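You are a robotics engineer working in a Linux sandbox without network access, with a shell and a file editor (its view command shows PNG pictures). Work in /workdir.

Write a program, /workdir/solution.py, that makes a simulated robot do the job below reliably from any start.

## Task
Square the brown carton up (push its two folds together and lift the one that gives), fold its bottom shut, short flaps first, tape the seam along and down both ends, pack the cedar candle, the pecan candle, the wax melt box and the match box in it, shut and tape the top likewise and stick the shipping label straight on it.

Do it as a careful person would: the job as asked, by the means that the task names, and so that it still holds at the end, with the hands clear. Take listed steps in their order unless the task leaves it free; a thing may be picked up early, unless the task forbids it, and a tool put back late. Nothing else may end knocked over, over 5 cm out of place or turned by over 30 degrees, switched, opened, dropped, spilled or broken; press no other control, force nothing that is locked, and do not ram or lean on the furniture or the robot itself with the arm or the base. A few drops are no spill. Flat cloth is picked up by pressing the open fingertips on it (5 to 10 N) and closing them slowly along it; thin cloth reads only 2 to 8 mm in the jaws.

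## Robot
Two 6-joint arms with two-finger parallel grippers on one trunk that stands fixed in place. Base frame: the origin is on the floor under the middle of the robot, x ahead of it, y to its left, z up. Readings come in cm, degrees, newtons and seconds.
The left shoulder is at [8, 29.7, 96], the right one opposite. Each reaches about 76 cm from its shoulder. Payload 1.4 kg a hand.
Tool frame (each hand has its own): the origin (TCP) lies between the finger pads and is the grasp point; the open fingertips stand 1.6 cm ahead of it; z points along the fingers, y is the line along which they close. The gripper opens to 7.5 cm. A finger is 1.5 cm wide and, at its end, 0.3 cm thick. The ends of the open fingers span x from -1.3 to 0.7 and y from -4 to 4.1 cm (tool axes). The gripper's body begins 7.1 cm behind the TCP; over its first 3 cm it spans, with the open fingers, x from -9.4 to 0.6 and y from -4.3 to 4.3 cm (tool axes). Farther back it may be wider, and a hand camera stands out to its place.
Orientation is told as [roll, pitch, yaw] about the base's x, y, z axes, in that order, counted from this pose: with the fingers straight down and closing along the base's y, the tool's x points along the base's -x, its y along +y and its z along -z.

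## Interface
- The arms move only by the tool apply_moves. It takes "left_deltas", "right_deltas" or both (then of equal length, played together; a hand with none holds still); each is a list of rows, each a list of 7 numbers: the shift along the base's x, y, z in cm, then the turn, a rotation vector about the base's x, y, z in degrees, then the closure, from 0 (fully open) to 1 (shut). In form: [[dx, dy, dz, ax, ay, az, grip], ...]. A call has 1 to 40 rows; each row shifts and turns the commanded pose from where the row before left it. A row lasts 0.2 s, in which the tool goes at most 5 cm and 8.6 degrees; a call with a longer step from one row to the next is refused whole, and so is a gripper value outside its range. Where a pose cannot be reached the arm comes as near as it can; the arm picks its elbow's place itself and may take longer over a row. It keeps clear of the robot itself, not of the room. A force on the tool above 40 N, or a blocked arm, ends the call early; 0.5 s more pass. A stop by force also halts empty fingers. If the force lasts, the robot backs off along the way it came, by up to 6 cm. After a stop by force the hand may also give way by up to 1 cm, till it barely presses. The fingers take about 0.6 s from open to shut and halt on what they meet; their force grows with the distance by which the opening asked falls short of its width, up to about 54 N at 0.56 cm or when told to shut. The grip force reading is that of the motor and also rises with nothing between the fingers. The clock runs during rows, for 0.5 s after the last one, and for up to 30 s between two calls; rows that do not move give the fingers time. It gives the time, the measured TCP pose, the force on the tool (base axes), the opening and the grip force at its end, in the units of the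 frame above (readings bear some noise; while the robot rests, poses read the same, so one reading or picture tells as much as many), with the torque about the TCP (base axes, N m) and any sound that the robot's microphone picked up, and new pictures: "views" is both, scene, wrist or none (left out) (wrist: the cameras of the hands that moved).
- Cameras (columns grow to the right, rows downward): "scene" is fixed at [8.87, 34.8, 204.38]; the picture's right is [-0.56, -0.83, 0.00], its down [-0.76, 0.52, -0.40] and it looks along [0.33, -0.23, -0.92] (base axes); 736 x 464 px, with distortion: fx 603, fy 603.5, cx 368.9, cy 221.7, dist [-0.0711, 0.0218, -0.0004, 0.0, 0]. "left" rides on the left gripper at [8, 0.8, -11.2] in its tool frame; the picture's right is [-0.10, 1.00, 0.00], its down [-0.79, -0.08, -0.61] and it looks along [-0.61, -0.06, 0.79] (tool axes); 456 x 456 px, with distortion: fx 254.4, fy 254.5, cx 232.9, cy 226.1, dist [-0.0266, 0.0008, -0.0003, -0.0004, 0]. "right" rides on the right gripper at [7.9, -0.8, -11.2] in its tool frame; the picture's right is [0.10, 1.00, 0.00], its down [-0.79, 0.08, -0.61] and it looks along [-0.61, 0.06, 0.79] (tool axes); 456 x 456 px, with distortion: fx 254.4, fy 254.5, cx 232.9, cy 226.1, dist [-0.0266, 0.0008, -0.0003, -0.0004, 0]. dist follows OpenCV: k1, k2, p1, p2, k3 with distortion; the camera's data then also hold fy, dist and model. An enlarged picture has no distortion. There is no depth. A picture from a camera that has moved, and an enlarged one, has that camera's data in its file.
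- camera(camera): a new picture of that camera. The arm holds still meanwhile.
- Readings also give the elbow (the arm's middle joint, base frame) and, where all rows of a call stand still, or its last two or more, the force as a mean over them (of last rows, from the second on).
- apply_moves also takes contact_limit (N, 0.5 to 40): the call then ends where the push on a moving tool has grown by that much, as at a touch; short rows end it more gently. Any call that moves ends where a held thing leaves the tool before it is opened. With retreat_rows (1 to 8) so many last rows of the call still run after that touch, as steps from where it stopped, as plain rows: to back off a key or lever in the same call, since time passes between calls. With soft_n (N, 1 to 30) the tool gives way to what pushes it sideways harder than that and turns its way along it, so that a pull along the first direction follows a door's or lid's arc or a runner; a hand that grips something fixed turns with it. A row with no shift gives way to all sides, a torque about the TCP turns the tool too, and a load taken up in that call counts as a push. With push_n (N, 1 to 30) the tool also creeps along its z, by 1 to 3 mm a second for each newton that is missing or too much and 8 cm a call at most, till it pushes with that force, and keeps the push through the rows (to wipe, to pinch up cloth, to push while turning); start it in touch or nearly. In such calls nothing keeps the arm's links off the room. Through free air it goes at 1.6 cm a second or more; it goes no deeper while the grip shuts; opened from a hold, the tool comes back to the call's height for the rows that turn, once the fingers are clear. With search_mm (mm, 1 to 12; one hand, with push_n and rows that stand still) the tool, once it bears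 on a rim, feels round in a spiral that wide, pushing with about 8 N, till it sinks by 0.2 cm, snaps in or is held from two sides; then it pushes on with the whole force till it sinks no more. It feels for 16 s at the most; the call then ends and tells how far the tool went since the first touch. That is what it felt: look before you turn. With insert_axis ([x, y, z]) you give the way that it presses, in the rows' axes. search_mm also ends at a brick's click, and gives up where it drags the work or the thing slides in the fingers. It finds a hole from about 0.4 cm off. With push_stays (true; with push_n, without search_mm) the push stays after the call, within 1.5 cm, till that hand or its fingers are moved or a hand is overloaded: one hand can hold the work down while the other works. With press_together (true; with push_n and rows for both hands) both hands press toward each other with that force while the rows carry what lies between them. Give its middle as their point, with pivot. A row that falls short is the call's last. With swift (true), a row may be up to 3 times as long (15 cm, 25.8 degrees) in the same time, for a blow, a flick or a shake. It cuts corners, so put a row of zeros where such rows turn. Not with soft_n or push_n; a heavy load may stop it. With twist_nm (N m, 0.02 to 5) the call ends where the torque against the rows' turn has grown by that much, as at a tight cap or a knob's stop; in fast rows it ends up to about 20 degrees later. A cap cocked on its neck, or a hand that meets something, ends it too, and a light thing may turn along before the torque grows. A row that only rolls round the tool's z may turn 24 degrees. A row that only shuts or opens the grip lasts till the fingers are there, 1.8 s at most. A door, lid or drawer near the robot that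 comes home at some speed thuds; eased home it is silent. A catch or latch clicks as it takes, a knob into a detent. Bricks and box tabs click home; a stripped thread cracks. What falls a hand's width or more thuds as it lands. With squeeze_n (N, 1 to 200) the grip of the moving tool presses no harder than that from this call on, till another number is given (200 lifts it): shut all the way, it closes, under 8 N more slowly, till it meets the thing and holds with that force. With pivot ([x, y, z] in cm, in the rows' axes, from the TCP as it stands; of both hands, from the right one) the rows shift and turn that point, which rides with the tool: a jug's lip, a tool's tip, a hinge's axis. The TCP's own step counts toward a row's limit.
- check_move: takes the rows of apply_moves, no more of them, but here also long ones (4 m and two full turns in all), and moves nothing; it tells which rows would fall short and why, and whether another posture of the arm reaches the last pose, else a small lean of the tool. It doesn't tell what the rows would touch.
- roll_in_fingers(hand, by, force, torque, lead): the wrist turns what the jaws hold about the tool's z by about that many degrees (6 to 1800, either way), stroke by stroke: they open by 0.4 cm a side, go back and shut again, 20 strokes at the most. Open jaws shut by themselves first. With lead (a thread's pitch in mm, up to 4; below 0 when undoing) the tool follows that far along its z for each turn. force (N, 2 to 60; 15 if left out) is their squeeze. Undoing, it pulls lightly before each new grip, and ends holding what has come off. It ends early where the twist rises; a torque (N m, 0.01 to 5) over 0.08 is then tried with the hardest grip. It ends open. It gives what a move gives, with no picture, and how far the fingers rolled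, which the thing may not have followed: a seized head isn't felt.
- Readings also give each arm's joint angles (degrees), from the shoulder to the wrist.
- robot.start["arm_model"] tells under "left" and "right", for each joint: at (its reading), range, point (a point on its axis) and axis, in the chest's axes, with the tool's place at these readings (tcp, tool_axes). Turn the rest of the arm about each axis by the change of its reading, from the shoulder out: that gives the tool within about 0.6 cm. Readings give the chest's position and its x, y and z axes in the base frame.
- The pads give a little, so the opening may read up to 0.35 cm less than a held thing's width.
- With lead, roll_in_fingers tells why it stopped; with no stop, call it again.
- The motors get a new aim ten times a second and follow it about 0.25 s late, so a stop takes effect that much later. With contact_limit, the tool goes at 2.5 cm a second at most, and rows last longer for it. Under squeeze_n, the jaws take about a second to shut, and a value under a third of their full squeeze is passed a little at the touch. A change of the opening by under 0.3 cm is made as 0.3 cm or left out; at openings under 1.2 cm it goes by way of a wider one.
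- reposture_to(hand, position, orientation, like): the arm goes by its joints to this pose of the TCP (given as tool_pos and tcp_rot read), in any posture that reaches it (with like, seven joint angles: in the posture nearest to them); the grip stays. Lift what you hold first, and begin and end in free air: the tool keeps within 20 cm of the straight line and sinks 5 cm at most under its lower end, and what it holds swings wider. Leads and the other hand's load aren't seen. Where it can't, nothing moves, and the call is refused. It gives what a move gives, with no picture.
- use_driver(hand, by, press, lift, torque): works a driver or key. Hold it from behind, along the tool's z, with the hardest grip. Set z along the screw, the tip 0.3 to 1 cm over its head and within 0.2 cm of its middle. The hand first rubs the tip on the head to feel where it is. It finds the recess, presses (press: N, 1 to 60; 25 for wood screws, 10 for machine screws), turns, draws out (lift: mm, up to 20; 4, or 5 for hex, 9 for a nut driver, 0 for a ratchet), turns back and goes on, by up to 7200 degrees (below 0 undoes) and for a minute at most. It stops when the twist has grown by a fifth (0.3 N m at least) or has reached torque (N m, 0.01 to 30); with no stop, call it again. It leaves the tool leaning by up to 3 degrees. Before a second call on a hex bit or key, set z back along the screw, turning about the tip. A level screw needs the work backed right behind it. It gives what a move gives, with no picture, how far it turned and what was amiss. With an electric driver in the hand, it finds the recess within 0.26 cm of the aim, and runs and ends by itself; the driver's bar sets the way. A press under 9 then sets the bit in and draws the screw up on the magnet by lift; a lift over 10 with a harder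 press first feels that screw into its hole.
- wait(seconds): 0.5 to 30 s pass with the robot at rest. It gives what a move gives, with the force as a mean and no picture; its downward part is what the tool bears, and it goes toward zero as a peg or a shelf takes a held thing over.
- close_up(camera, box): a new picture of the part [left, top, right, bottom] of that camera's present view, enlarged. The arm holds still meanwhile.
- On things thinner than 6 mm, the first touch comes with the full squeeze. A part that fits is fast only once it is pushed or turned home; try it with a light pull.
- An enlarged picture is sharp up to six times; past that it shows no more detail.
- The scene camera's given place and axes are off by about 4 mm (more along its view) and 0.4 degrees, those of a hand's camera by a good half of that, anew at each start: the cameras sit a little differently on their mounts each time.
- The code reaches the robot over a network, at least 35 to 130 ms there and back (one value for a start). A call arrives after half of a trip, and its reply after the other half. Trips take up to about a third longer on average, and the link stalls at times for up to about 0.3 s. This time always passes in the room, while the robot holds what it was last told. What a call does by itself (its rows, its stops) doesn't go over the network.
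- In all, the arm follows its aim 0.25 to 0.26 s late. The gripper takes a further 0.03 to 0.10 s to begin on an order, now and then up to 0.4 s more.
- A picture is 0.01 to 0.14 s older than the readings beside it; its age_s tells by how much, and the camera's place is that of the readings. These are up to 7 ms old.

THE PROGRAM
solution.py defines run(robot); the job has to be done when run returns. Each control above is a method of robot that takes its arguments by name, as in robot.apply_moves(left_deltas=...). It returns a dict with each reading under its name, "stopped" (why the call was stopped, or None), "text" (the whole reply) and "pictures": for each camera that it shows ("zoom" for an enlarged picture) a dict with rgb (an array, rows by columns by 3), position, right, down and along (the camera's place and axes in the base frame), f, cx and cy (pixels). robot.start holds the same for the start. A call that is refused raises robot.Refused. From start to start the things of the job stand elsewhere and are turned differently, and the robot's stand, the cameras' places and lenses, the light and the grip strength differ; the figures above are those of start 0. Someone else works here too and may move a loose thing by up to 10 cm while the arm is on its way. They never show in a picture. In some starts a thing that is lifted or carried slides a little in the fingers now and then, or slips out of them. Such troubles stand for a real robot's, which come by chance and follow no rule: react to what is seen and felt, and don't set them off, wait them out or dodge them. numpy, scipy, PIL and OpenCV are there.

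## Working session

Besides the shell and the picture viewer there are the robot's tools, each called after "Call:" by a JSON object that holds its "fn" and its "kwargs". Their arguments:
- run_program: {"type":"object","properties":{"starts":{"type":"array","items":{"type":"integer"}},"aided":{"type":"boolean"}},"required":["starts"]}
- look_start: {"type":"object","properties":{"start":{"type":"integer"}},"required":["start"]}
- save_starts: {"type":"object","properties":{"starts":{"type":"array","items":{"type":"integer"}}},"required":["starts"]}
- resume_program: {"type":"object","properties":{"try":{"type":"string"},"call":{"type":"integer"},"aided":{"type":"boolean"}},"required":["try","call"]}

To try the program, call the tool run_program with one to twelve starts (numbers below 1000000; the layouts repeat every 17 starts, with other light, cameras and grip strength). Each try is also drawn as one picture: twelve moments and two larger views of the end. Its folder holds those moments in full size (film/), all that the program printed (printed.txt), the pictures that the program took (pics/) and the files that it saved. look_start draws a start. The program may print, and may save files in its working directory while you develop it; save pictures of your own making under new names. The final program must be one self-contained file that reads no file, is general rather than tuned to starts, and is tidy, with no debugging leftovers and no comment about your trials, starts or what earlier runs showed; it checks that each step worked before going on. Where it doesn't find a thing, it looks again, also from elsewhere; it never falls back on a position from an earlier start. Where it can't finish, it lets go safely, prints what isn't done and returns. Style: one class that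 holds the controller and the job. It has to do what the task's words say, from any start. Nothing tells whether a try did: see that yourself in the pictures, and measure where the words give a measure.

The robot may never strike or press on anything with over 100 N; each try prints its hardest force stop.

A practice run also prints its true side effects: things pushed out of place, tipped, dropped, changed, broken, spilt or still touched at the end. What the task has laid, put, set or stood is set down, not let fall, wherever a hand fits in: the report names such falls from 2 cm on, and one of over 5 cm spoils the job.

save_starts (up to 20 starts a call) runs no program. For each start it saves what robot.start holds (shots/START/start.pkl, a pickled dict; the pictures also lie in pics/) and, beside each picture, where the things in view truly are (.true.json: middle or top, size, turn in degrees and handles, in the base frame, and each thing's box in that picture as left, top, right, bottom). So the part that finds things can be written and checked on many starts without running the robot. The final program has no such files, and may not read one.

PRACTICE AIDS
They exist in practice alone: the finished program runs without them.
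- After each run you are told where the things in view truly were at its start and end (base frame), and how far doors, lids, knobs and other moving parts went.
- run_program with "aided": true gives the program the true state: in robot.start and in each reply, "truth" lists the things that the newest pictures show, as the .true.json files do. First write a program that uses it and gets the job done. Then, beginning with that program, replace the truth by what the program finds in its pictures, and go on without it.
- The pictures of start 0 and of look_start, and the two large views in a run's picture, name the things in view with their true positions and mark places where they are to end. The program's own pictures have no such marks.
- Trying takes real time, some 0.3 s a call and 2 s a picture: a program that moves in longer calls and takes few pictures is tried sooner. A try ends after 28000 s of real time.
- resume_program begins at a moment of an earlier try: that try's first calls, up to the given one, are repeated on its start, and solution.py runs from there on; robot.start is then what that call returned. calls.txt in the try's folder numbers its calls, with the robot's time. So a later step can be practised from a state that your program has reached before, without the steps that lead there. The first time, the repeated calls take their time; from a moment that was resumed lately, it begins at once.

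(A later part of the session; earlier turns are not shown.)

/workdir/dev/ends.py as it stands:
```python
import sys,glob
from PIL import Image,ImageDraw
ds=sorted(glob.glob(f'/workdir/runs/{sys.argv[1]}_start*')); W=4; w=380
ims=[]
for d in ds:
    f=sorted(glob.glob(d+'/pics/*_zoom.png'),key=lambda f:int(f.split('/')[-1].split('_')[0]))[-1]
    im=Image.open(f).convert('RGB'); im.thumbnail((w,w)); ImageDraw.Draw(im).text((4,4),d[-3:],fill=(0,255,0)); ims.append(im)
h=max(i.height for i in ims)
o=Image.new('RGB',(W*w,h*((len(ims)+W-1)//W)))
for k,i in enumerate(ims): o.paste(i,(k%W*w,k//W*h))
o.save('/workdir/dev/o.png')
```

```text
truly, at the start (base frame, cm): cedar candle middle [57.5, 39.5, 78.3], turned -90.0 degrees; brown carton inside top [44.7, 12.0, 83.6], turned -99.0 degrees; pecan candle middle [49.7, 30.5, 78.3], turned -90.0 degrees; wax melt box middle [57.7, 30.5, 77.8], turned -90.0 degrees; match box middle [49.5, 39.6, 77.5], turned -90.0 degrees; shipping label middle [48.6, -24.2, 83.5], turned -85.0 degrees; brown carton back bottom flap middle [38.1, -1.6, 77.1], turned to 0.0 degrees (shut 90.0, open 0.0); brown carton back wall middle [46.7, -3.0, 77.1], turned to 178.0 degrees (shut 90.0, open 0.0); brown carton front bottom flap middle [40.4, 12.7, 76.2], turned to 0.0 degrees (shut 90.0, open 0.0); brown carton left bottom flap middle [41.3, 15.8, 76.8], turned to 0.0 degrees (shut 90.0, open 0.0); brown carton left wall middle [49.6, 14.5, 76.8], turned to 2.0 degrees (shut 90.0, open 0.0); brown carton back top flap middle [55.4, -4.4, 77.1], turned to 0.0 degrees (shut 90.0, open 0.0); label feeder middle [51.2, -24.0, 79.7], turned -85.0 degrees; red tape gun middle [47.0, 54.2, 78.9], turned 1.0 degrees; brown carton front top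 flap middle [57.7, 9.9, 76.2], turned to 0.0 degrees (shut 90.0, open 0.0); brown carton left top flap middle [57.8, 13.2, 76.8], turned to 0.0 degrees (shut 90.0, open 0.0)
truly, at the end (base frame, cm): brown carton middle [48.3, -6.7, 81.2], turned -148.0 degrees; shipping label middle [42.8, 1.6, 86.5], turned -58.0 degrees; red tape gun middle [45.6, 53.6, 78.9], turned 1.0 degrees; label feeder middle [51.3, -24.0, 79.7], turned -85.0 degrees; order tray middle [53.5, 35.0, 76.6], turned -90.0 degrees; brown carton right wall middle [35.2, -6.1, 81.2], turned to 88.6 degrees (shut 90.0, open 0.0); brown carton right top flap middle [38.3, -4.1, 85.9], turned to 89.9 degrees (shut 90.0, open 0.0); brown carton back wall middle [40.2, 5.7, 81.2], turned to 91.4 degrees (shut 90.0, open 0.0); brown carton back top flap middle [42.2, 2.6, 86.3], turned to 90.2 degrees (shut 90.0, open 0.0); brown carton front top flap middle [46.4, -3.6, 86.3], turned to 90.2 degrees (shut 90.0, open 0.0); brown carton left top flap middle [50.3, 3.1, 85.9], turned to 89.9 degrees (shut 90.0, open 0.0); blunt pencil middle [57.5, -60.1, 76.4], turned -91.0 degrees
truly, parts that move: brown carton back bottom flap turns from 90 (shut) to 0 (open) degrees: 0 at the start, -0.9 to 90.4 on the way, 90 at the end; brown carton back wall turns from 90 (shut) to 0 (open) degrees: 178 at the start, 45 to 178 on the way, 91.4 at the end; brown carton front bottom flap turns from 90 (shut) to 0 (open) degrees: 0 at the start, 0 to 90.4 on the way, 90 at the end; brown carton left bottom flap turns from 90 (shut) to 0 (open) degrees: 0 at the start, -0.8 to 172 on the way, 89.7 at the end; brown carton left wall turns from 90 (shut) to 0 (open) degrees: 2 at the start, 2 to 135 on the way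, 88.6 at the end; brown carton back top flap turns from 90 (shut) to 0 (open) degrees: 0 at the start, -1.7 to 90.4 on the way, 90.2 at the end; brown carton front top flap turns from 90 (shut) to 0 (open) degrees: 0 at the start, -3.8 to 90.4 on the way, 90.2 at the end; brown carton left top flap turns from 90 (shut) to 0 (open) degrees: 0 at the start, 0 to 161.4 on the way, 89.9 at the end
Could not lay the label on: the label is not in the hand.
The carton is packed, taped and labelled.

start 277: the program ran to its end; ended at 1661 s after 808 calls; force stops 0; side effects: none; picture: runs/120_start277/film.png
truly, at the start (base frame, cm): brown carton middle [46.2, 3.0, 76.2], turned -92.0 degrees; cedar candle middle [62.0, 29.4, 78.3], turned -91.0 degrees; brown carton inside top [41.7, 3.2, 83.6], turned -92.0 degrees; pecan candle middle [54.0, 20.5, 78.3], turned -91.0 degrees; wax melt box middle [62.0, 20.4, 77.8], turned -91.0 degrees; match box middle [54.0, 29.6, 77.5], turned -91.0 degrees; shipping label middle [49.3, -35.9, 83.5], turned -118.0 degrees; brown carton back bottom flap middle [36.8, -11.1, 77.1], turned to 0.0 degrees (shut 90.0, open 0.0); brown carton front bottom flap middle [37.5, 3.4, 76.2], turned to 0.0 degrees (shut 90.0, open 0.0); brown carton left bottom flap middle [38.0, 6.6, 76.8], turned to 0.0 degrees (shut 90.0, open 0.0); brown carton back wall middle [45.6, -11.5, 77.1], turned to 178.0 degrees (shut 90.0, open 0.0); brown carton left wall middle [46.3, 6.3, 76.8], turned to 2.0 degrees (shut 90.0, open 0.0); teal t-shirt middle [49.1, 63.9, 79.1], its own corners (two of the hem, then the upper outer ends) [[45.9, 62.8, 76.9], [48.5, 62.1, 76.1], [54.9, 55.3, 76.1], [46.4, 73.9, 76.2]], the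 middle of its top edge [53.5, 65.6, 76.2], 21% lying open; brown carton back top flap middle [54.3, -11.8, 77.1], turned to 0.0 degrees (shut 90.0, open 0.0); brown carton front top flap middle [55.0, 2.6, 76.2], turned to 0.0 degrees (shut 90.0, open 0.0); brown carton left top flap middle [54.7, 5.9, 76.8], turned to 0.0 degrees (shut 90.0, open 0.0)
truly, at the end (base frame, cm): brown carton middle [47.9, -7.9, 81.2], turned -147.0 degrees; shipping label middle [42.0, 0.3, 86.5], turned -56.0 degrees; label feeder middle [51.6, -37.1, 79.7], turned -118.0 degrees; red tape gun middle [52.0, 45.5, 78.9], turned -4.0 degrees; brown carton right wall middle [34.7, -7.7, 81.2], turned to 88.3 degrees (shut 90.0, open 0.0); brown carton right top flap middle [37.7, -5.6, 85.9], turned to 89.9 degrees (shut 90.0, open 0.0); brown carton back wall middle [39.3, 4.3, 81.2], turned to 91.7 degrees (shut 90.0, open 0.0); brown carton front top flap middle [45.8, -4.8, 86.3], turned to 90.2 degrees (shut 90.0, open 0.0); teal t-shirt middle [49.1, 63.9, 79.1], its own corners (two of the hem, then the upper outer ends) [[45.9, 62.8, 76.9], [48.5, 62.1, 76.1], [54.9, 55.3, 76.1], [46.4, 73.9, 76.2]], the middle of its top edge [53.5, 65.6, 76.2], 21% lying open; brown carton back top flap middle [41.4, 1.2, 86.3], turned to 90.3 degrees (shut 90.0, open 0.0); order tray middle [57.9, 25.0, 76.6], turned -91.0 degrees; brown carton left top flap middle [49.5, 1.9, 85.9], turned to 89.9 degrees (shut 90.0, open 0.0)
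truly, parts that move: brown carton back bottom flap turns from 90 (shut) to 0 (open) degrees: 0 at the start, 0 to 90.4 on the way, 90 at the end; brown carton front bottom flap turns from 90 (shut) to 0 (open) degrees: 0 at the start, -0.3 to 90.5 on the way, 90 at the end; brown carton left bottom flap turns from 90 (shut) to 0 (open) degrees: 0 at the start, -0.4 to 172 on the way, 89.7 at the end; brown carton back wall turns from 90 (shut) to 0 (open) degrees: 178 at the start, 45 to 178 on the way, 91.7 at the end; brown carton left wall turns from 90 (shut) to 0 (open) degrees: 2 at the start, 2 to 135 on the way, 88.3 at the end; brown carton back top flap turns from 90 (shut) to 0 (open) degrees: 0 at the start, -0.6 to 90.4 on the way, 90.3 at the end; brown carton front top flap turns from 90 (shut) to 0 (open) degrees: 0 at the start, -2.9 to 90.4 on the way, 90.2 at the end; brown carton left top flap turns from 90 (shut) to 0 (open) degrees: 0 at the start, -2.4 to 161.7 on the way, 89.9 at the end
The carton is packed, taped and labelled.

start 278: the program ran to its end; ended at 1815 s after 886 calls; force stops 0; side effects: none; picture: runs/120_start278/film.png
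truly, at the start (base frame, cm): brown carton middle [37.3, 6.3, 76.2], turned -87.0 degrees; cedar candle middle [50.2, 34.3, 78.3], turned -91.0 degrees; brown carton inside top [32.9, 6.0, 83.6], turned -87.0 degrees; pecan candle middle [42.3, 25.4, 78.3], turned -91.0 degrees; wax melt box middle [50.3, 25.3, 77.8], turned -91.0 degrees; match box middle [42.2, 34.5, 77.5], turned -91.0 degrees; shipping label middle [45.6, -27.3, 83.5], turned -60.0 degrees; label feeder middle [47.9, -26.0, 79.7], turned -60.0 degrees; teal t-shirt middle [39.1, 68.9, 79.1], its own corners (two of the hem, then the upper outer ends) [[35.9, 67.8, 76.9], [38.5, 67.1, 76.1], [44.9, 60.3, 76.1], [36.4, 78.9, 76.2]], the middle of its top edge [43.5, 70.6, 76.2], 21% lying open; brown carton right bottom flap middle [29.9, -11.9, 76.4], turned to -0.0 degrees (shut 90.0, open 0.0); red tape gun middle [44.6, 50.8, 78.9], turned -3.0 degrees; brown carton right wall middle [38.3, -11.5, 76.4], turned to 2.0 degrees (shut 90.0, open 0.0); brown carton back bottom flap middle [29.4, -8.7, 77.1], turned to 0.0 degrees (shut 90.0, open 0.0); brown carton back wall middle [38.1, -8.2, 77.1], turned to 178.0 degrees (shut 90.0, open 0.0); brown carton right top flap middle [46.6, -11.0, 76.4], turned to -0.0 degrees (shut 90.0, open 0.0); blunt pencil middle [52.5, -65.1, 76.4], turned -91.0 degrees
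truly, at the end (base frame, cm): brown carton middle [48.3, -5.8, 81.2], turned -139.0 degrees; shipping label middle [41.5, 1.9, 86.5], turned -49.0 degrees; label feeder middle [47.9, -26.0, 79.7], turned -60.0 degrees; brown carton right wall middle [35.4, -7.1, 81.2], turned to 91.2 degrees (shut 90.0, open 0.0); brown carton right top flap middle [38.3, -4.8, 85.9], turned to 89.9 degrees (shut 90.0, open 0.0); teal t-shirt middle [39.1, 69.0, 79.0], its own corners (two of the hem, then the upper outer ends) [[35.9, 67.8, 76.8], [38.5, 67.1, 76.1], [45.0, 60.4, 76.1], [36.4, 78.9, 76.2]], the middle of its top edge [43.5, 70.6, 76.2], 21% lying open; brown carton front top flap middle [45.8, -3.1, 86.3], turned to 90.2 degrees (shut 90.0, open 0.0); red tape gun middle [42.6, 50.5, 78.9], turned -1.0 degrees; brown carton back top flap middle [41.2, 2.8, 86.3], turned to 90.0 degrees (shut 90.0, open 0.0)
truly, parts that move: brown carton right bottom flap turns from 90 (shut) to 0 (open) degrees: -0 at the start, -0 to 172 on the way, 89.8 at the end; brown carton right wall turns from 90 (shut) to 0 (open) degrees: 2 at the start, 2 to 135 on the way, 91.2 at the end; brown carton back bottom flap turns from 90 (shut) to 0 (open) degrees: 0 at the start, -0.8 to 90.4 on the way, 90 at the end; brown carton back wall turns from 90 (shut) to 0 (open) degrees: 178 at the start, 45 to 178 on the way, 88.8 at the end; brown carton right top flap turns from 90 (shut) to 0 (open) degrees: -0 at the start, -0.6 to 168.8 on the way, 89.9 at the end; brown carton back top flap turns from 90 (shut) to 0 (open) degrees: 0 at the start, -0.6 to 90.4 on the way, 90 at the end; brown carton left bottom flap turns from 90 (shut) to 0 (open) degrees: 0 at the start, -0.6 to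 172 on the way, 89.7 at the end; brown carton front bottom flap turns from 90 (shut) to 0 (open) degrees: 0 at the start, 0 to 90.4 on the way, 90 at the end
The carton is packed, taped and labelled.
```

```bash
cd /workdir && cmp solution.py bak/solution_120.py && echo same; python3 dev/ends.py 120; cat src/p6_gun.py; grep -n -A32 "def look_over" src/p2_see.py; grep -n -A16 "def seek" src/p2_see.py
```

```text
same

    # ---- handling the tape gun

    def place_gun(self, H):
        self.gun = H
        self.world['gun head'] = (H @ pose((8.5, 1.7, 0)), vec(9.3, 6.3, GUN_HEIGHT))
        self.world['gun handle'] = (H @ pose((-6.5, 0, 0)), vec(6.5, 1.3, 1.5))

    def hold_gun(self, grip):
        """Notes that the left hand has this pose in the gun's frame."""
        self.held, self.grip = 'tape gun', grip
        self.weight['left'] = (GUN_WEIGHT, apply(inverse(grip), GUN_CENTRE))
        self.load['left'] = moved_balls(inverse(grip), GUN_BALLS)

    def see_grip(self):
        """Sees how the gun sits in the fingers: about as before, or with its head sunk far."""
        M, picture = self.measured('left'), self.picture('left')
        fit = lambda view, grip: self.fit_gun([view], lambda p: M @ nudge(p, np.zeros(3)) @ inverse(grip), (.6, .1, .4, 1, 10, 1))
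        H, quality = fit(picture, self.grip)
        sunk = fit({**picture, 'balls': moved_balls(M, hand_balls('left', HANDLE_WIDTH))}, turned(self.grip, self.grip[:3, 3], Y, -35))
        if sunk[1] > max(quality + .1, .8):
            H, quality = sunk
        self.log_('grip', rotvec((inverse(self.grip) @ inverse(H) @ M)[:3, :3]), quality * 10)
        if quality > .5:
            self.hold_gun(inverse(H) @ M)

    def find_gun(self):
        """Looks for the gun where the hand lost it, where it lay, and all over the bench."""
        self.park('left', self.gun[:3, 3])
        if not self.see_gun(self.picture('scene')):
            places = [place for place in (self.lost_at, self.gun[:3, 3], self.bench + 50 * Y, self.bench + 20 * Y) if place is not None]
            self.seek('left', self.see_gun, places, 'tape gun', 42)

    def take_gun(self, grip):
        before = self.gun
        self.travel('left', backed(before @ grip, 12), gap=4.5)
        if not self.see_gun(self.picture('left')):
            self.find_gun()
            self.travel('left', backed(self.gun @ grip, 12), gap=4.5)
        if steps_between(before, self.gun, 3, 15) > 1:
            raise RuntimeError('the tape gun has been moved')
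        at = self.gun @ grip
        self.gun_home = self.gun if self.gun_home is None else self.gun_home
        self.move('left', backed(at, 4), step=1.5)
        self.move('left', shifted(at, self.lag('left')), step=1.5)
        self.move('left', gap=0, hold=3, squeeze_n=200)
        if not self.holds('left', HANDLE_WIDTH):
            self.move('left', backed(at, 9), gap=5.5, step=1)
            raise RuntimeError('the tape gun is not in the hand')
        del self.world['gun head'], self.world['gun handle']
        self.hold_gun(grip)
        self.move('left', shifted(at, 7 * Z), step=1.2)

    def fetch_gun(self, grip, other):
        """Takes the gun with this grip; where it lies wrong for that, first lays it right with the other one."""
        if 'gun head' not in self.world:
            self.find_gun()
        if self.gun_room(self.gun, grip) < min(0, self.gun_room(self.gun, other)):
            rest = self.gun_rest(grip, other)
            self.take_gun(other)
            self.lay_gun(rest)
        self.take_gun(grip)

    def lay_gun(self, H):
        self.travel('left', shifted(H @ self.grip, 7 * Z))
        self.see_grip()
        at = H @ self.grip
        self.move('left', shifted(at, 2 * Z), step=1.5)
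        at = shifted(at, self.lag('left') * (1, 1, 0))
        self.move('left', at, step=.7)
        self.let_go()
        self.move('left', at, step=.7)
        self.move('left', gap=4.5, hold=3)
        self.move('left', backed(at, 9))
        self.place_gun(H)

    def gun_room(self, H, grip):
        """How much room the gun has when it lies there, and the hand that takes it with this grip."""
        return min(self.clear_of(moved_balls(H, GUN_BALLS), ('table', 'gun')),
                   self.room('left', [backed(H @ grip, 9), H @ grip, shifted(H @ grip, 7 * Z)], 4.5, ('arm', 'gun', 'table')))

    def gun_rest(self, *grips):
        """A place near the table's edge where the gun lies so that each of these grips reaches it."""
        room = lambda H: min(2, *(self.gun_room(H, grip) for grip in grips)) + .02 * (H[0, 3] - self.edge)
        home = self.gun if self.gun_home is None else self.gun_home
        return self.best([pose((self.edge + x, home[1, 3] + aside, TABLE + GUN_HEIGHT), rot(Z, yaw)) for x in (2, 4, 7, 10)
                          for aside in (0, 2, 4, 6, 8) for yaw in (-15, -22, -29, -36, -43)], room, 'lay the gun down')

    # ---- taping

    def roller_pose(self, seam, along, height, lean, forward=0., down=0.):
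        """The left hand's command that has the gun's roller at this place by the seam, pushing along it and down."""
        H = gun_on(seam, along, height, lean)
        return loaded('left', H @ self.grip, forward * seam[:3, 0] - down * Z, apply(H, ROLLER))

    def holding(self, seam, astride):
        """The right hand's poses above the flaps and pressing on them, astride the seam or beside it, clear of the gun."""
        if astride:
            styles = [((along, 0), rot(Y, -lean) @ DOWN @ rot(Z, roll))
                      for along in (-5, -6.5) for lean in (30, 20, 40) for roll in (0, 180)]
        else:
            styles = [((along, -5.5), rot(Z, off) @ rot(Y, -lean) @ DOWN @ rot(Z, roll)) for along in (-3, -5, -7)
                      for lean in (40, 50, 58) for off in (30, 45, 60) for roll in (45, 90)]
        paths = np.array([[seam @ tip_pose(vec(*place, height), R) for height in (7.5 if astride else 3, 0)] for place, R in styles])
        room, balls = self.rooms('right', paths, 3 * astride, ['carton'], give=8)
        guns = [gun_on(seam, *point[:3]) @ self.grip for point in (ONTO_THE_TOP if astride else UP_THE_WALL) + DOWN_THE_WALL]
        for q in solve_joints('left', densified(guns, 4, 30))[0]:
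            bare = arm_gap(balls[:, 1, -len(LINK_GUARD):], arm_balls('left', q, hand_balls('left', 2)))
            room = np.minimum(room, np.minimum(bare - 5.5, arm_gap(balls[:, 1], self.balls('left', q))))
        self.log_('hold', np.minimum(room, 2).argmax(), room.max())
        if room.max() < -.5:
            raise RuntimeError('no room to hold the flaps down')
        return paths[np.minimum(room, 2).argmax()]

    def hold_flaps(self, end, astride):
        """Presses the long flaps shut with the right hand, and the carton onto the table."""
        for _ in self.till_still():
            above, down = self.holding(seam_frame(self.carton, end), astride)
            self.travel('right', above, gap=7.5 * astride)
        above, down = self.holding(seam_frame(self.carton, end), astride)
        self.move('right', above, step=1)
        down = shifted(down, self.lag('right') * (.7, .7, 0))
        for height, gap, push in ((3, 7.5, 5), (1.5, 5, 14), (0, 3, 18)) if astride else ((0, 0, 4), (0, 0, 18)):
            self.move('right', loaded('right', shifted(down, height * Z), -push * Z), gap=gap, step=.6)
        self.place_carton(self.carton, {(wall, end): 90 for wall in LONG_WALLS})

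    def taping_room(self, K, end):
        """How much room the left arm and the gun have on their way round the seam."""
        gun = np.vstack([hand_balls('left', HANDLE_WIDTH), moved_balls(inverse(WORK_GRIP), GUN_BALLS)])
        way = np.array([gun_on(seam_frame(K, end), *point[:3]) @ WORK_GRIP for point in UP_THE_WALL + DOWN_THE_WALL + CUT])
        q, margin = self.joints('left', way, 5)
        balls = arm_balls('left', q, gun)
        others = [box for name, box in self.world.items() if not name.startswith(('carton', 'gun'))]
        return min(margin.min() / 5, *(box_gap(balls, box).min() for box in others))

    def work_place(self, end):
        """Where the carton stands, with this end up, so that the hands can fold and tape it."""
        folds = {(wall, -1): 90 * (end > 0) for wall in WALLS}

        def room(K):
            pinching = [self.rooms(hand, [[self.pinch_pose(hand, K, pose(2 * end * Z), 32, swing, 2)] for swing in (0, 20, 40, 55)], 0,
                                   ('table', 'carton'), give=5)[0].max() for hand in SIDE]
            return (min(3, self.carton_room(K, folds), self.taping_room(K, end), *pinching)
                    - .04 * np.linalg.norm(K[:2, 3] - (45, 0)) - .06 * heading(K[:, 0]) + 2)
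        return self.best([standing(pose((x, y, 0), rot(Z, yaw) @ np.diag([1., end, end])), folds) for x in range(39, 52, 2)
                          for y in range(-10, 11, 3) for yaw in (36, 41, 46)], room, 'work on the carton')

    def roller_at(self, seam):
        return apply(inverse(seam) @ self.measured('left') @ inverse(self.grip), ROLLER)

    def roll(self, seam, way):
        """Rolls on from the first point of the way, leading the soft arm by what it trails and easing off where it sticks.

        False if the tape is heard to snap between the way's two ends.
        """
        places = np.array([(along, 0, height) for along, height, *_ in way])
        push = unit(vec(way[0][3], 0, -way[0][4]))
        seam = seam @ pose(.7 * push * np.clip((self.roller_at(seam) - places[0]) @ push, -1.5, 1.5))
        lead, aside, unbroken = .6, 0., True
        for point, place, onward in zip(way[1:], places[1:], unit(np.diff(places, axis=0))):
            for share in (1, 1, .5, 0, -.7):
                at = self.roller_pose(seam @ pose(lead * onward + aside * Y), *point[:3], *share * vec(*point[3:]))
                self.move('left', at, step=.6, turn=3, hold=0)
                unbroken &= point not in way[2:-1] or 'snap' not in (self.reply.get('heard') or '')
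                off = place - self.roller_at(seam)
                lead, aside = np.clip(lead + .7 * off @ onward, .3, 3), np.clip(aside + .5 * off[1], -1.5, 1.5)
                if off @ onward < .5:
                    break
            if share < 1 or abs(off[1]) > 1:
                self.log_('', [], [share, off[1]])
        return unbroken

    def lay_strip(self, end, whole):
        """Rolls a strip of tape to the far end of the seam and down the wall, from the near wall or from the middle, and cuts it.

        False if it was heard to snap on the way.
        """
        away, near, touch, *way = (UP_THE_WALL if whole else ONTO_THE_TOP) + DOWN_THE_WALL
        self.hold_flaps(end, not whole)
        before, angle = self.carton, self.angle
        if self.look_at_carton() < POOR_FIT:
            self.place_carton(before, angle=angle)
        if self.taping_room(self.carton, end) < -1:
            raise RuntimeError('the carton has moved out of the gun\'s reach')
        seam = seam_frame(self.carton, end)
        self.travel('left', self.roller_pose(seam, *away))
        self.see_grip()
        if steps_between(self.grip, WORK_GRIP, 2.5, 15) > 1:
            raise RuntimeError('the tape gun has slid in the fingers')
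        self.move('left', self.roller_pose(seam, *near), step=1)
        self.rep('near', seam)
        led = shifted(seam, np.clip(near[1] - self.roller_at(seam)[2], -1.5, 1.5) * Z)
        self.move('left', *(self.roller_pose(led, *point) for point in (near, touch, way[0])), step=.5, hold=3)
        self.rep('touch', seam)
        unbroken = self.roll(seam, way)
        for point in CUT:
            self.move('left', self.roller_pose(seam, *point), step=.5, turn=3, hold=0)
            self.rep(fm(point[:3], 0), seam)
        self.move('right', self.measured('right'), shifted(self.measured('right'), 3 * Z), step=.7)
        self.note_('let go', hs=['right'])
        return unbroken

    def tape_lies(self, end, whole):
        """Whether pictures show tape along the far half of the seam, or along all of it and down the near wall."""
        self.park('right', self.carton[:3, 3])
        self.carton_moved()
        seam, xs = seam_frame(self.carton, end), np.arange(-10 if whole else 5, 10, .5)
        picture = self.picture('scene', box_corners(seam, (14, 10, 1)))
        if shown(picture, grid(seam, xs, vec(-1, 1))).mean() < .7:
            self.look_over('right', seam[:3, 3], 24)
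            picture = self.picture('right')
        share = tape_share(picture, seam, xs)
        self.log_('tape', [], share)
        if not whole or share < .8:
            return share > .8
        wall = seam @ pose((-LENGTH / 2 - CARD, 0, 0)) @ spun(-90, 1)
        poses = np.concatenate([self.lookouts('right', wall[:3, 3], distance, .3)[0] for distance in (22, 25, 28, 31)])
        self.travel('right', poses[np.argmin(poses[:, :3, :3] @ SIGHT @ wall[:3, 2])])
        share = tape_share(self.picture('right'), wall, np.arange(-3.5, -.9, .5))
        self.log_('wall', [], share)
        return share > .8

    def tape_shut(self, end):
        """Tacks the long flaps down with a short strip, and lays one along the whole seam and down both walls."""
        for whole in (False, False, True, True):
            if (end, whole) in self.strips:
                continue
            if whole and (end, False) not in self.strips:
                break
            if not self.held:
                self.stand_carton(self.work_place(end), 1 if self.setbacks or self.taping_room(self.carton, end) < -.7 else 2.5)
                self.park('right', self.carton[:3, 3])
                self.fetch_gun(WORK_GRIP, CARRY_GRIP)
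            if (self.lay_strip(end, whole) or self.setbacks > 1) and self.tape_lies(end, whole):
                self.strips.add((end, whole))
        if (end, True) not in self.strips:
            raise RuntimeError('the tape does not lie on the seam')
        if self.held:
            self.lay_gun(self.gun)

    def put_gun_back(self):
        if self.gun_home is not None and ('gun head' not in self.world or steps_between(self.gun, self.gun_home, 2.5, 12) > 1):
            self.fetch_gun(*sorted((WORK_GRIP, CARRY_GRIP), key=lambda grip: -self.gun_room(self.gun_home, grip)))
            self.lay_gun(self.gun_home)
        self.clear_hands()
33:    def look_over(self, hand, target, distance=30):
34-        """Takes the hand to where it looks steeply down on the target."""
35-        for farther in (0, 6, 12):
36-            poses, q = self.lookouts(hand, target, distance + farther)
37-            if len(poses):
38-                way = np.abs(q - solve_joints(hand, self.aim[hand])[0]).max(1)
39-                return self.travel(hand, poses[np.argmin(poses[:, 2, :3] @ SIGHT + way / 600)])
40-        raise RuntimeError(f'the {hand} hand has no room to look')
41-
42-    def look_at_carton(self, flaps=(), doubt=1.5, hands=(), bent=1.):
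43-        """Fits the carton's place, its walls' angle and these flaps' angles to new pictures. Gives how well they fit.
44-
45-        Doubt: by how many cm it may have moved. Bent: by how many degrees its walls may have.
46-        """
47-        K, folds = self.carton, self.folds
48-        points = plate_points(carton_plates(K, folds, self.angle))
49-        pictures = [self.picture('scene', box_corners(pose(points.mean(0)), np.ptp(points, axis=0) / 2 + 2 + doubt))]
50-        if shown(pictures[0], points).mean() < .7:
51-            hands = [hand for hand in SIDE if shown(self.placed(hand, self.lens(hand)), points).mean() > .25]
52-        pictures += [self.picture(hand) for hand in hands]
53-
54-        def state(p):
55-            changed = {**folds, **dict(zip(flaps, p[4:]))}
56-            upright = 0 if abs(K[2, 2]) > .7 else WIDTH / 2 * (sin(p[3]) - sin(self.angle))
57-            return pose((p[0], p[1], upright), np.eye(3)) @ turned(K, K[:3, 3], Z, p[2]), changed, p[3]
58-
59-        guess = vec(0, 0, 0, self.angle, *(folds.get(flap, 0) for flap in flaps))
60-        spread = vec(1.5, 1.5, 5, bent, *[12] * len(flaps))
61-
62-        def fit(start):
63-            views = lambda p: card_views(pictures, plate_points(carton_plates(*state(p))))
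64-            boxes = lambda p: list(carton_plates(*state(p)).values())
65-            p, edges = fit_boxes(views(start), boxes, start, spread, (4, 2, .8), self.random)
251:    def seek(self, hand, see, places, what, distance=32):
252-        """Looks from above each of the places in turn till the thing is seen."""
253-        for place in places:
254-            self.look_over(hand, place, distance)
255-            if see(self.picture(hand)):
256-                return
257-        raise RuntimeError(f'the {what} is not to be seen')
258-
259-    def get_bearings(self):
260-        """Finds the flat carton, and calibrates the arms on it."""
261-        self.world['unknown'] = (pose((70, 0, TABLE)), vec(50, 120, 8))
262-        for hand in SIDE:
263-            self.park(hand)
264-        self.find_carton()
265-        self.world['board'] = (pose((self.carton[0, 3] + REACH + 3, 0, TABLE), rot(Y, 35)) @ pose((0, 0, 16)), vec(.3, 40, 16))
266-        if not self.calibrate():
267-            raise RuntimeError('the hand cameras do not agree on the carton')
```

View /workdir/runs/120_start266/film.png

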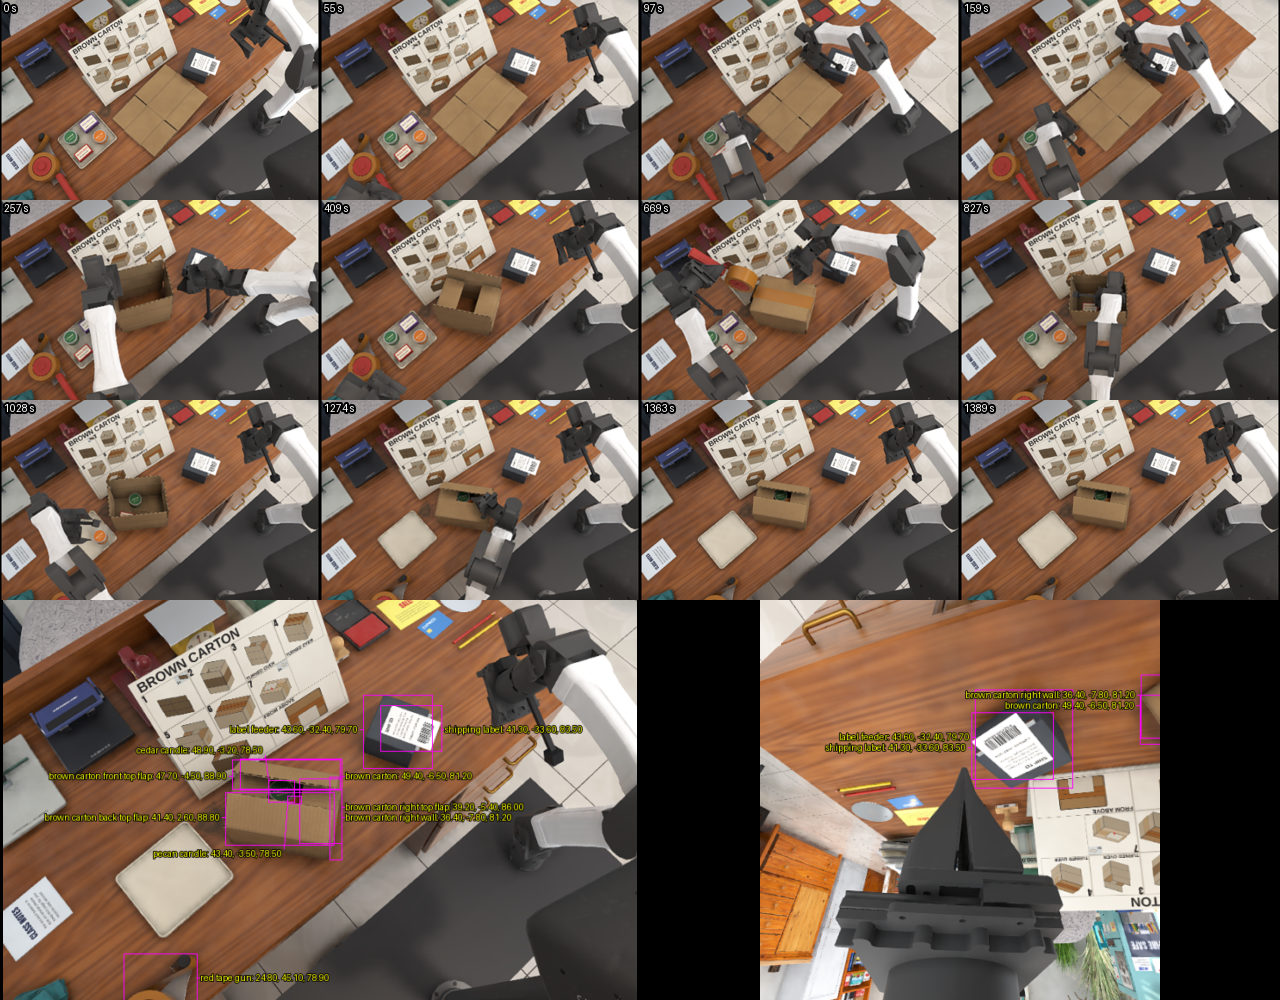

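View /workdir/dev/o.png

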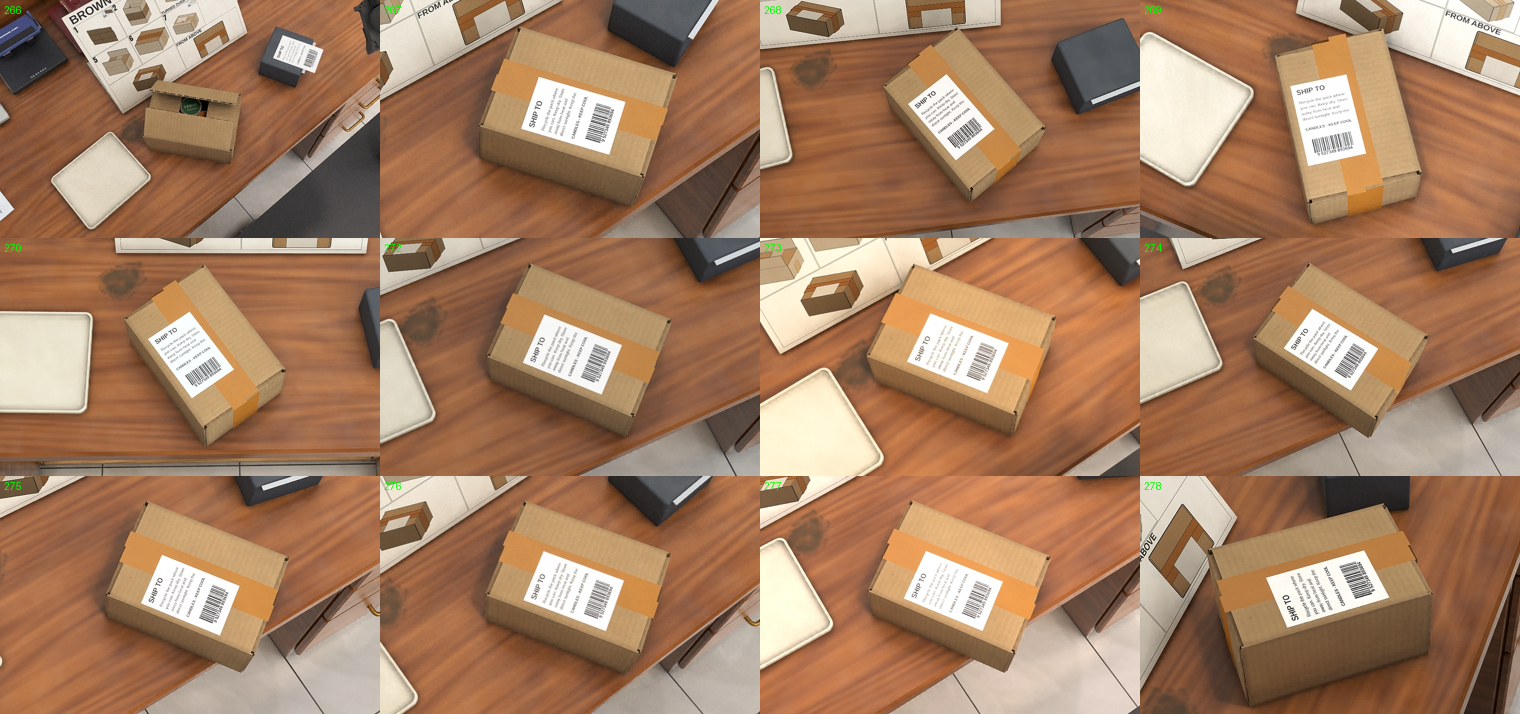

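```bash
cd /workdir && sed -n 1,32p src/p2_see.py; grep -n -A34 "def fit_gun" src/p2_see.py; grep -n -A26 "def see_gun" src/p2_see.py; grep -n "self.edge\|self.seek(\|lost_at\|look_over(" src/p*.py | cut -c1-190; tail -32 runs/120_start266/calls.txt | awk '{printf "%s %s %s | ", $1,$2,$4}'; ls runs/120_start266/pics | grep png | tail -22 | tr '\n' ' '; grep -n "_GRIP =\|_GRIP, .*=" src/p0*.py
```

```text
    # ---- looking

    def placed(self, camera, picture):
        """The picture with its camera where it truly is, and with the balls that cover the robot."""
        fix = self.scene_fix if camera == 'scene' else camera_error(camera, self.read(camera), self.errors[camera])
        balls = np.vstack([self.balls(hand, solve_joints(hand, self.measured(hand))[0]) for hand in SIDE])
        return {**moved_picture(picture, fix), 'balls': balls}

    def picture(self, camera, points=None):
        """A new picture; with points, enlarged to the part round them."""
        if points is None:
            return self.placed(camera, self.call('camera', camera=camera)['pictures'][camera])
        whole = self.placed(camera, self.scene if camera == 'scene' else self.lens(camera))
        pixels, size = project(whole, points), np.array(whole['rgb'].shape[1::-1]) - 1
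        low, high = pixels.min(0).clip(0, size - 80), pixels.max(0).clip(80, size)
        box = [int(value) for value in (*low, *np.maximum(high, low + 80))]
        return self.placed(camera, self.call('close_up', camera=camera, box=box)['pictures']['zoom'])

    def lens(self, hand):
        """A picture's data for this hand's camera at the pose that it reads now."""
        return moved_picture(self.lenses[hand], self.read(hand))

    def lookouts(self, hand, target, distance, steep=.65):
        """Poses with room from which the hand's camera has the target in the free part of its picture."""
        turns = self.random.uniform((-50, -65, -110), (50, 5, 110), (400, 3))
        R = Rotation.from_euler('XY', turns[:, :2], degrees=True).as_matrix() @ DOWN @ [spun(a)[:3, :3] for a in turns[:, 2]]
        poses = np.array([pose(target - r @ (CAMERA + distance * SIGHT), r) for r in R if r[2] @ SIGHT < -steep])
        q, margin = self.joints(hand, poses)
        free = (margin > 10) & (self.clearances(hand, q).min(-1) > FREE_AIR)
        return poses[free], q[free]

197:    def fit_gun(self, pictures, place, spread):
198-        """Of the poses that place makes of some parameters, the one that fits the gun's red parts, and how well it does."""
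199-        views = [(picture, colour_likeness(picture, 'red')) for picture in pictures]
200-        p, quality = fit_boxes(views, lambda p: [(place(p) @ M, half) for M, half in GUN_RED], np.zeros(len(spread)), spread,
201-                               (4, 1.5, .5), self.random, .5)
202-        return place(p), quality
203-
204-    def see_gun(self, picture):
205-        """Notes where the picture shows the gun lying. False if it does not show it."""
206-        height = TABLE + GUN_HEIGHT
207-        hubs, handles = ([M[:3, 3] for misfit, M in sightings(picture, 'red', shape) if misfit < .25]
208-                         for shape in (disc(HUB_RADIUS, 0, 0, height + HUB[2]), block(13, 2.2, height - 1.1, height + 1.1)))
209-        span = (HUB - HANDLE) * (1, 1, 0)
210-        between = pose(-(HUB + HANDLE) / 2 * (1, 1, 0))
211-        guesses = [pose((hub + handle) / 2 + height * Z) @ spun(heading(hub - handle) - heading(span)) @ between
212-                   for hub in hubs for handle in handles if abs(np.linalg.norm(hub - handle) - np.linalg.norm(span)) < 1.2]
213-        for guess in guesses[:3] + [self.gun] * (self.gun is not None):
214-            H, quality = self.fit_gun([picture], lambda p: guess @ pose((p[0], p[1], 0)) @ spun(p[2]), (1.5, 1.5, 8))
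215-            self.log_('gun', H, quality * 10)
216-            if quality > .55:
217-                self.place_gun(H)
218-                return True
219-        return False
220-
221-    def spot_label(self, picture, expected, radius):
222-        """The pose, level with the expected one and near it, at which the picture shows the label; or None."""
223-        level = expected[2, 3] * Z
224-        patches = sorted(sightings(picture, 'white', box_corners(pose(level), LABEL_HALF)), key=lambda sight: sight[0])
225-        guesses = [shifted(M, level) for misfit, M in patches if misfit < .7 and np.linalg.norm((M - expected)[:2, 3]) < radius]
226-        for guess in guesses[:3] + [expected]:
227-            place = lambda p: guess @ pose((p[0], p[1], 0)) @ spun(p[2])
228-            views = [(picture, paper_likeness(picture, grid(guess, np.arange(-5, 6.), np.arange(-3, 4.))))]
229-            p, quality = fit_boxes(views, lambda p: [(place(p), LABEL_HALF)], np.zeros(3), (1, 1, 8), (2, .6), self.random, .5)
230-            self.log_('label', place(p), quality * 10)
231-            if quality > .7 and shown(picture, box_corners(place(p), LABEL_HALF)).mean() > .7:
204:    def see_gun(self, picture):
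205-        """Notes where the picture shows the gun lying. False if it does not show it."""
206-        height = TABLE + GUN_HEIGHT
207-        hubs, handles = ([M[:3, 3] for misfit, M in sightings(picture, 'red', shape) if misfit < .25]
208-                         for shape in (disc(HUB_RADIUS, 0, 0, height + HUB[2]), block(13, 2.2, height - 1.1, height + 1.1)))
209-        span = (HUB - HANDLE) * (1, 1, 0)
210-        between = pose(-(HUB + HANDLE) / 2 * (1, 1, 0))
211-        guesses = [pose((hub + handle) / 2 + height * Z) @ spun(heading(hub - handle) - heading(span)) @ between
212-                   for hub in hubs for handle in handles if abs(np.linalg.norm(hub - handle) - np.linalg.norm(span)) < 1.2]
213-        for guess in guesses[:3] + [self.gun] * (self.gun is not None):
214-            H, quality = self.fit_gun([picture], lambda p: guess @ pose((p[0], p[1], 0)) @ spun(p[2]), (1.5, 1.5, 8))
215-            self.log_('gun', H, quality * 10)
216-            if quality > .55:
217-                self.place_gun(H)
218-                return True
219-        return False
220-
221-    def spot_label(self, picture, expected, radius):
222-        """The pose, level with the expected one and near it, at which the picture shows the label; or None."""
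223-        level = expected[2, 3] * Z
224-        patches = sorted(sightings(picture, 'white', box_corners(pose(level), LABEL_HALF)), key=lambda sight: sight[0])
225-        guesses = [shifted(M, level) for misfit, M in patches if misfit < .7 and np.linalg.norm((M - expected)[:2, 3]) < radius]
226-        for guess in guesses[:3] + [expected]:
227-            place = lambda p: guess @ pose((p[0], p[1], 0)) @ spun(p[2])
228-            views = [(picture, paper_likeness(picture, grid(guess, np.arange(-5, 6.), np.arange(-3, 4.))))]
229-            p, quality = fit_boxes(views, lambda p: [(place(p), LABEL_HALF)], np.zeros(3), (1, 1, 8), (2, .6), self.random, .5)
230-            self.log_('label', place(p), quality * 10)
src/p1_ctl.py:22:        self.held = self.grip = self.lost_at = None
src/p1_ctl.py:126:            self.lost_at = np.r_[self.tip('left')[:2], TRAY]
src/p2_see.py:33:    def look_over(self, hand, target, distance=30):
src/p2_see.py:100:                self.look_over(camera, vec(42, 0, TABLE), 48)
src/p2_see.py:166:        self.edge = xs[np.where(ahead | (xs < 13), -9, rise((brown > .75).mean(1))).argmax()]
src/p2_see.py:171:        self.world['table'] = (pose((self.edge + 50, 0, TABLE - 20)), vec(50, 120, 20))
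src/p2_see.py:174:        self.bench = vec((self.edge + xs[foot]) / 2, self.carton[1, 3], TABLE)
src/p2_see.py:254:            self.look_over(hand, place, distance)
src/p2_see.py:278:        self.seek('right', self.see_label, known(self.label) + beside(-28, -36), 'label', 28)
src/p2_see.py:280:        self.seek('left', lambda picture: self.see_cloth(picture) or self.see_gun(picture),
src/p2_see.py:283:        self.seek('left', lambda picture: self.see_items(picture) and len(self.items) == len(ITEMS), middle + beside(30, 38), 'goods')
src/p3_open.py:29:        middle = np.clip(44, self.edge + 11, self.bench[0] + 3)
src/p3_open.py:58:            return min(self.fold_stances(frame)[0] if clear > 0 else clear - 2, K[0, 3] - self.edge - 8) - .01 * apart(frame, flat)
src/p4_turn.py:178:        return min(self.clear_of(points), points[:, 0].min() - self.edge + (4 if quarters(K) == 2 else 6))
src/p6_gun.py:31:            places = [place for place in (self.lost_at, self.gun[:3, 3], self.bench + 50 * Y, self.bench + 20 * Y) if place is not None]
src/p6_gun.py:32:            self.seek('left', self.see_gun, places, 'tape gun', 42)
src/p6_gun.py:84:        room = lambda H: min(2, *(self.gun_room(H, grip) for grip in grips)) + .02 * (H[0, 3] - self.edge)
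src/p6_gun.py:86:        return self.best([pose((self.edge + x, home[1, 3] + aside, TABLE + GUN_HEIGHT), rot(Z, yaw)) for x in (2, 4, 7, 10)
src/p6_gun.py:210:            self.look_over('right', seam[:3, 3], 24)
src/p7_pack.py:32:        places = [place for place in (self.lost_at, last, last - 9 * X, last + 9 * Y, last - 9 * Y) if place is not None]
src/p7_pack.py:33:        self.seek('left', lambda picture: self.see_items(picture, [name], 60), places, name)
src/p7_pack.py:91:        places = [vec(x, y, TABLE + ITEMS[name][2][2] / 2) for x in np.arange(self.edge + 6, 58, 2) for y in range(10, 48, 2)]
src/p8_job.py:23:            self.seek('right', self.see_label, [before[:3, 3]] * 2, 'label', 36)
src/p8_job.py:46:                self.look_over(camera, middle, 24)
682 1331.1 apply_moves | 683 1333.2 apply_moves | 684 1334.8 apply_moves | 685 1334.8 close_up | 686 1338.2 apply_moves | 687 1345.3 apply_moves | 688 1345.3 camera | 689 1346.6 apply_moves | 690 1349.6 apply_moves | 691 1349.7 close_up | 692 1354.1 apply_moves | 693 1354.1 camera | 694 1355.4 apply_moves | 695 1358.5 apply_moves | 696 1358.5 close_up | 697 1363.0 apply_moves | 698 1363.1 camera | 699 1364.3 apply_moves | 700 1367.4 apply_moves | 701 1367.4 close_up | 702 1371.9 apply_moves | 703 1371.9 camera | 704 1373.2 apply_moves | 705 1376.2 apply_moves | 706 1376.3 close_up | 707 1380.7 apply_moves | 708 1380.8 camera | 709 1382.0 apply_moves | 710 1385.0 apply_moves | 711 1385.1 close_up | 712 1388.7 apply_moves | 713 1388.8 camera | 676_zoom.png 679_zoom.png 689_zoom.png 692_zoom.png 703_zoom.png 706_zoom.png 718_zoom.png 720_left.png 728_zoom.png 732_zoom.png 743_zoom.png 747_scene.png 750_zoom.png 752_scene.png 755_zoom.png 757_scene.png 760_zoom.png 762_scene.png 765_zoom.png 767_scene.png 770_zoom.png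 772_scene.png src/p0_vis.py:285:CARRY_GRIP, WORK_GRIP = gun_grip(12, -3.5, -1), gun_grip(10, -1.5, 1)
```

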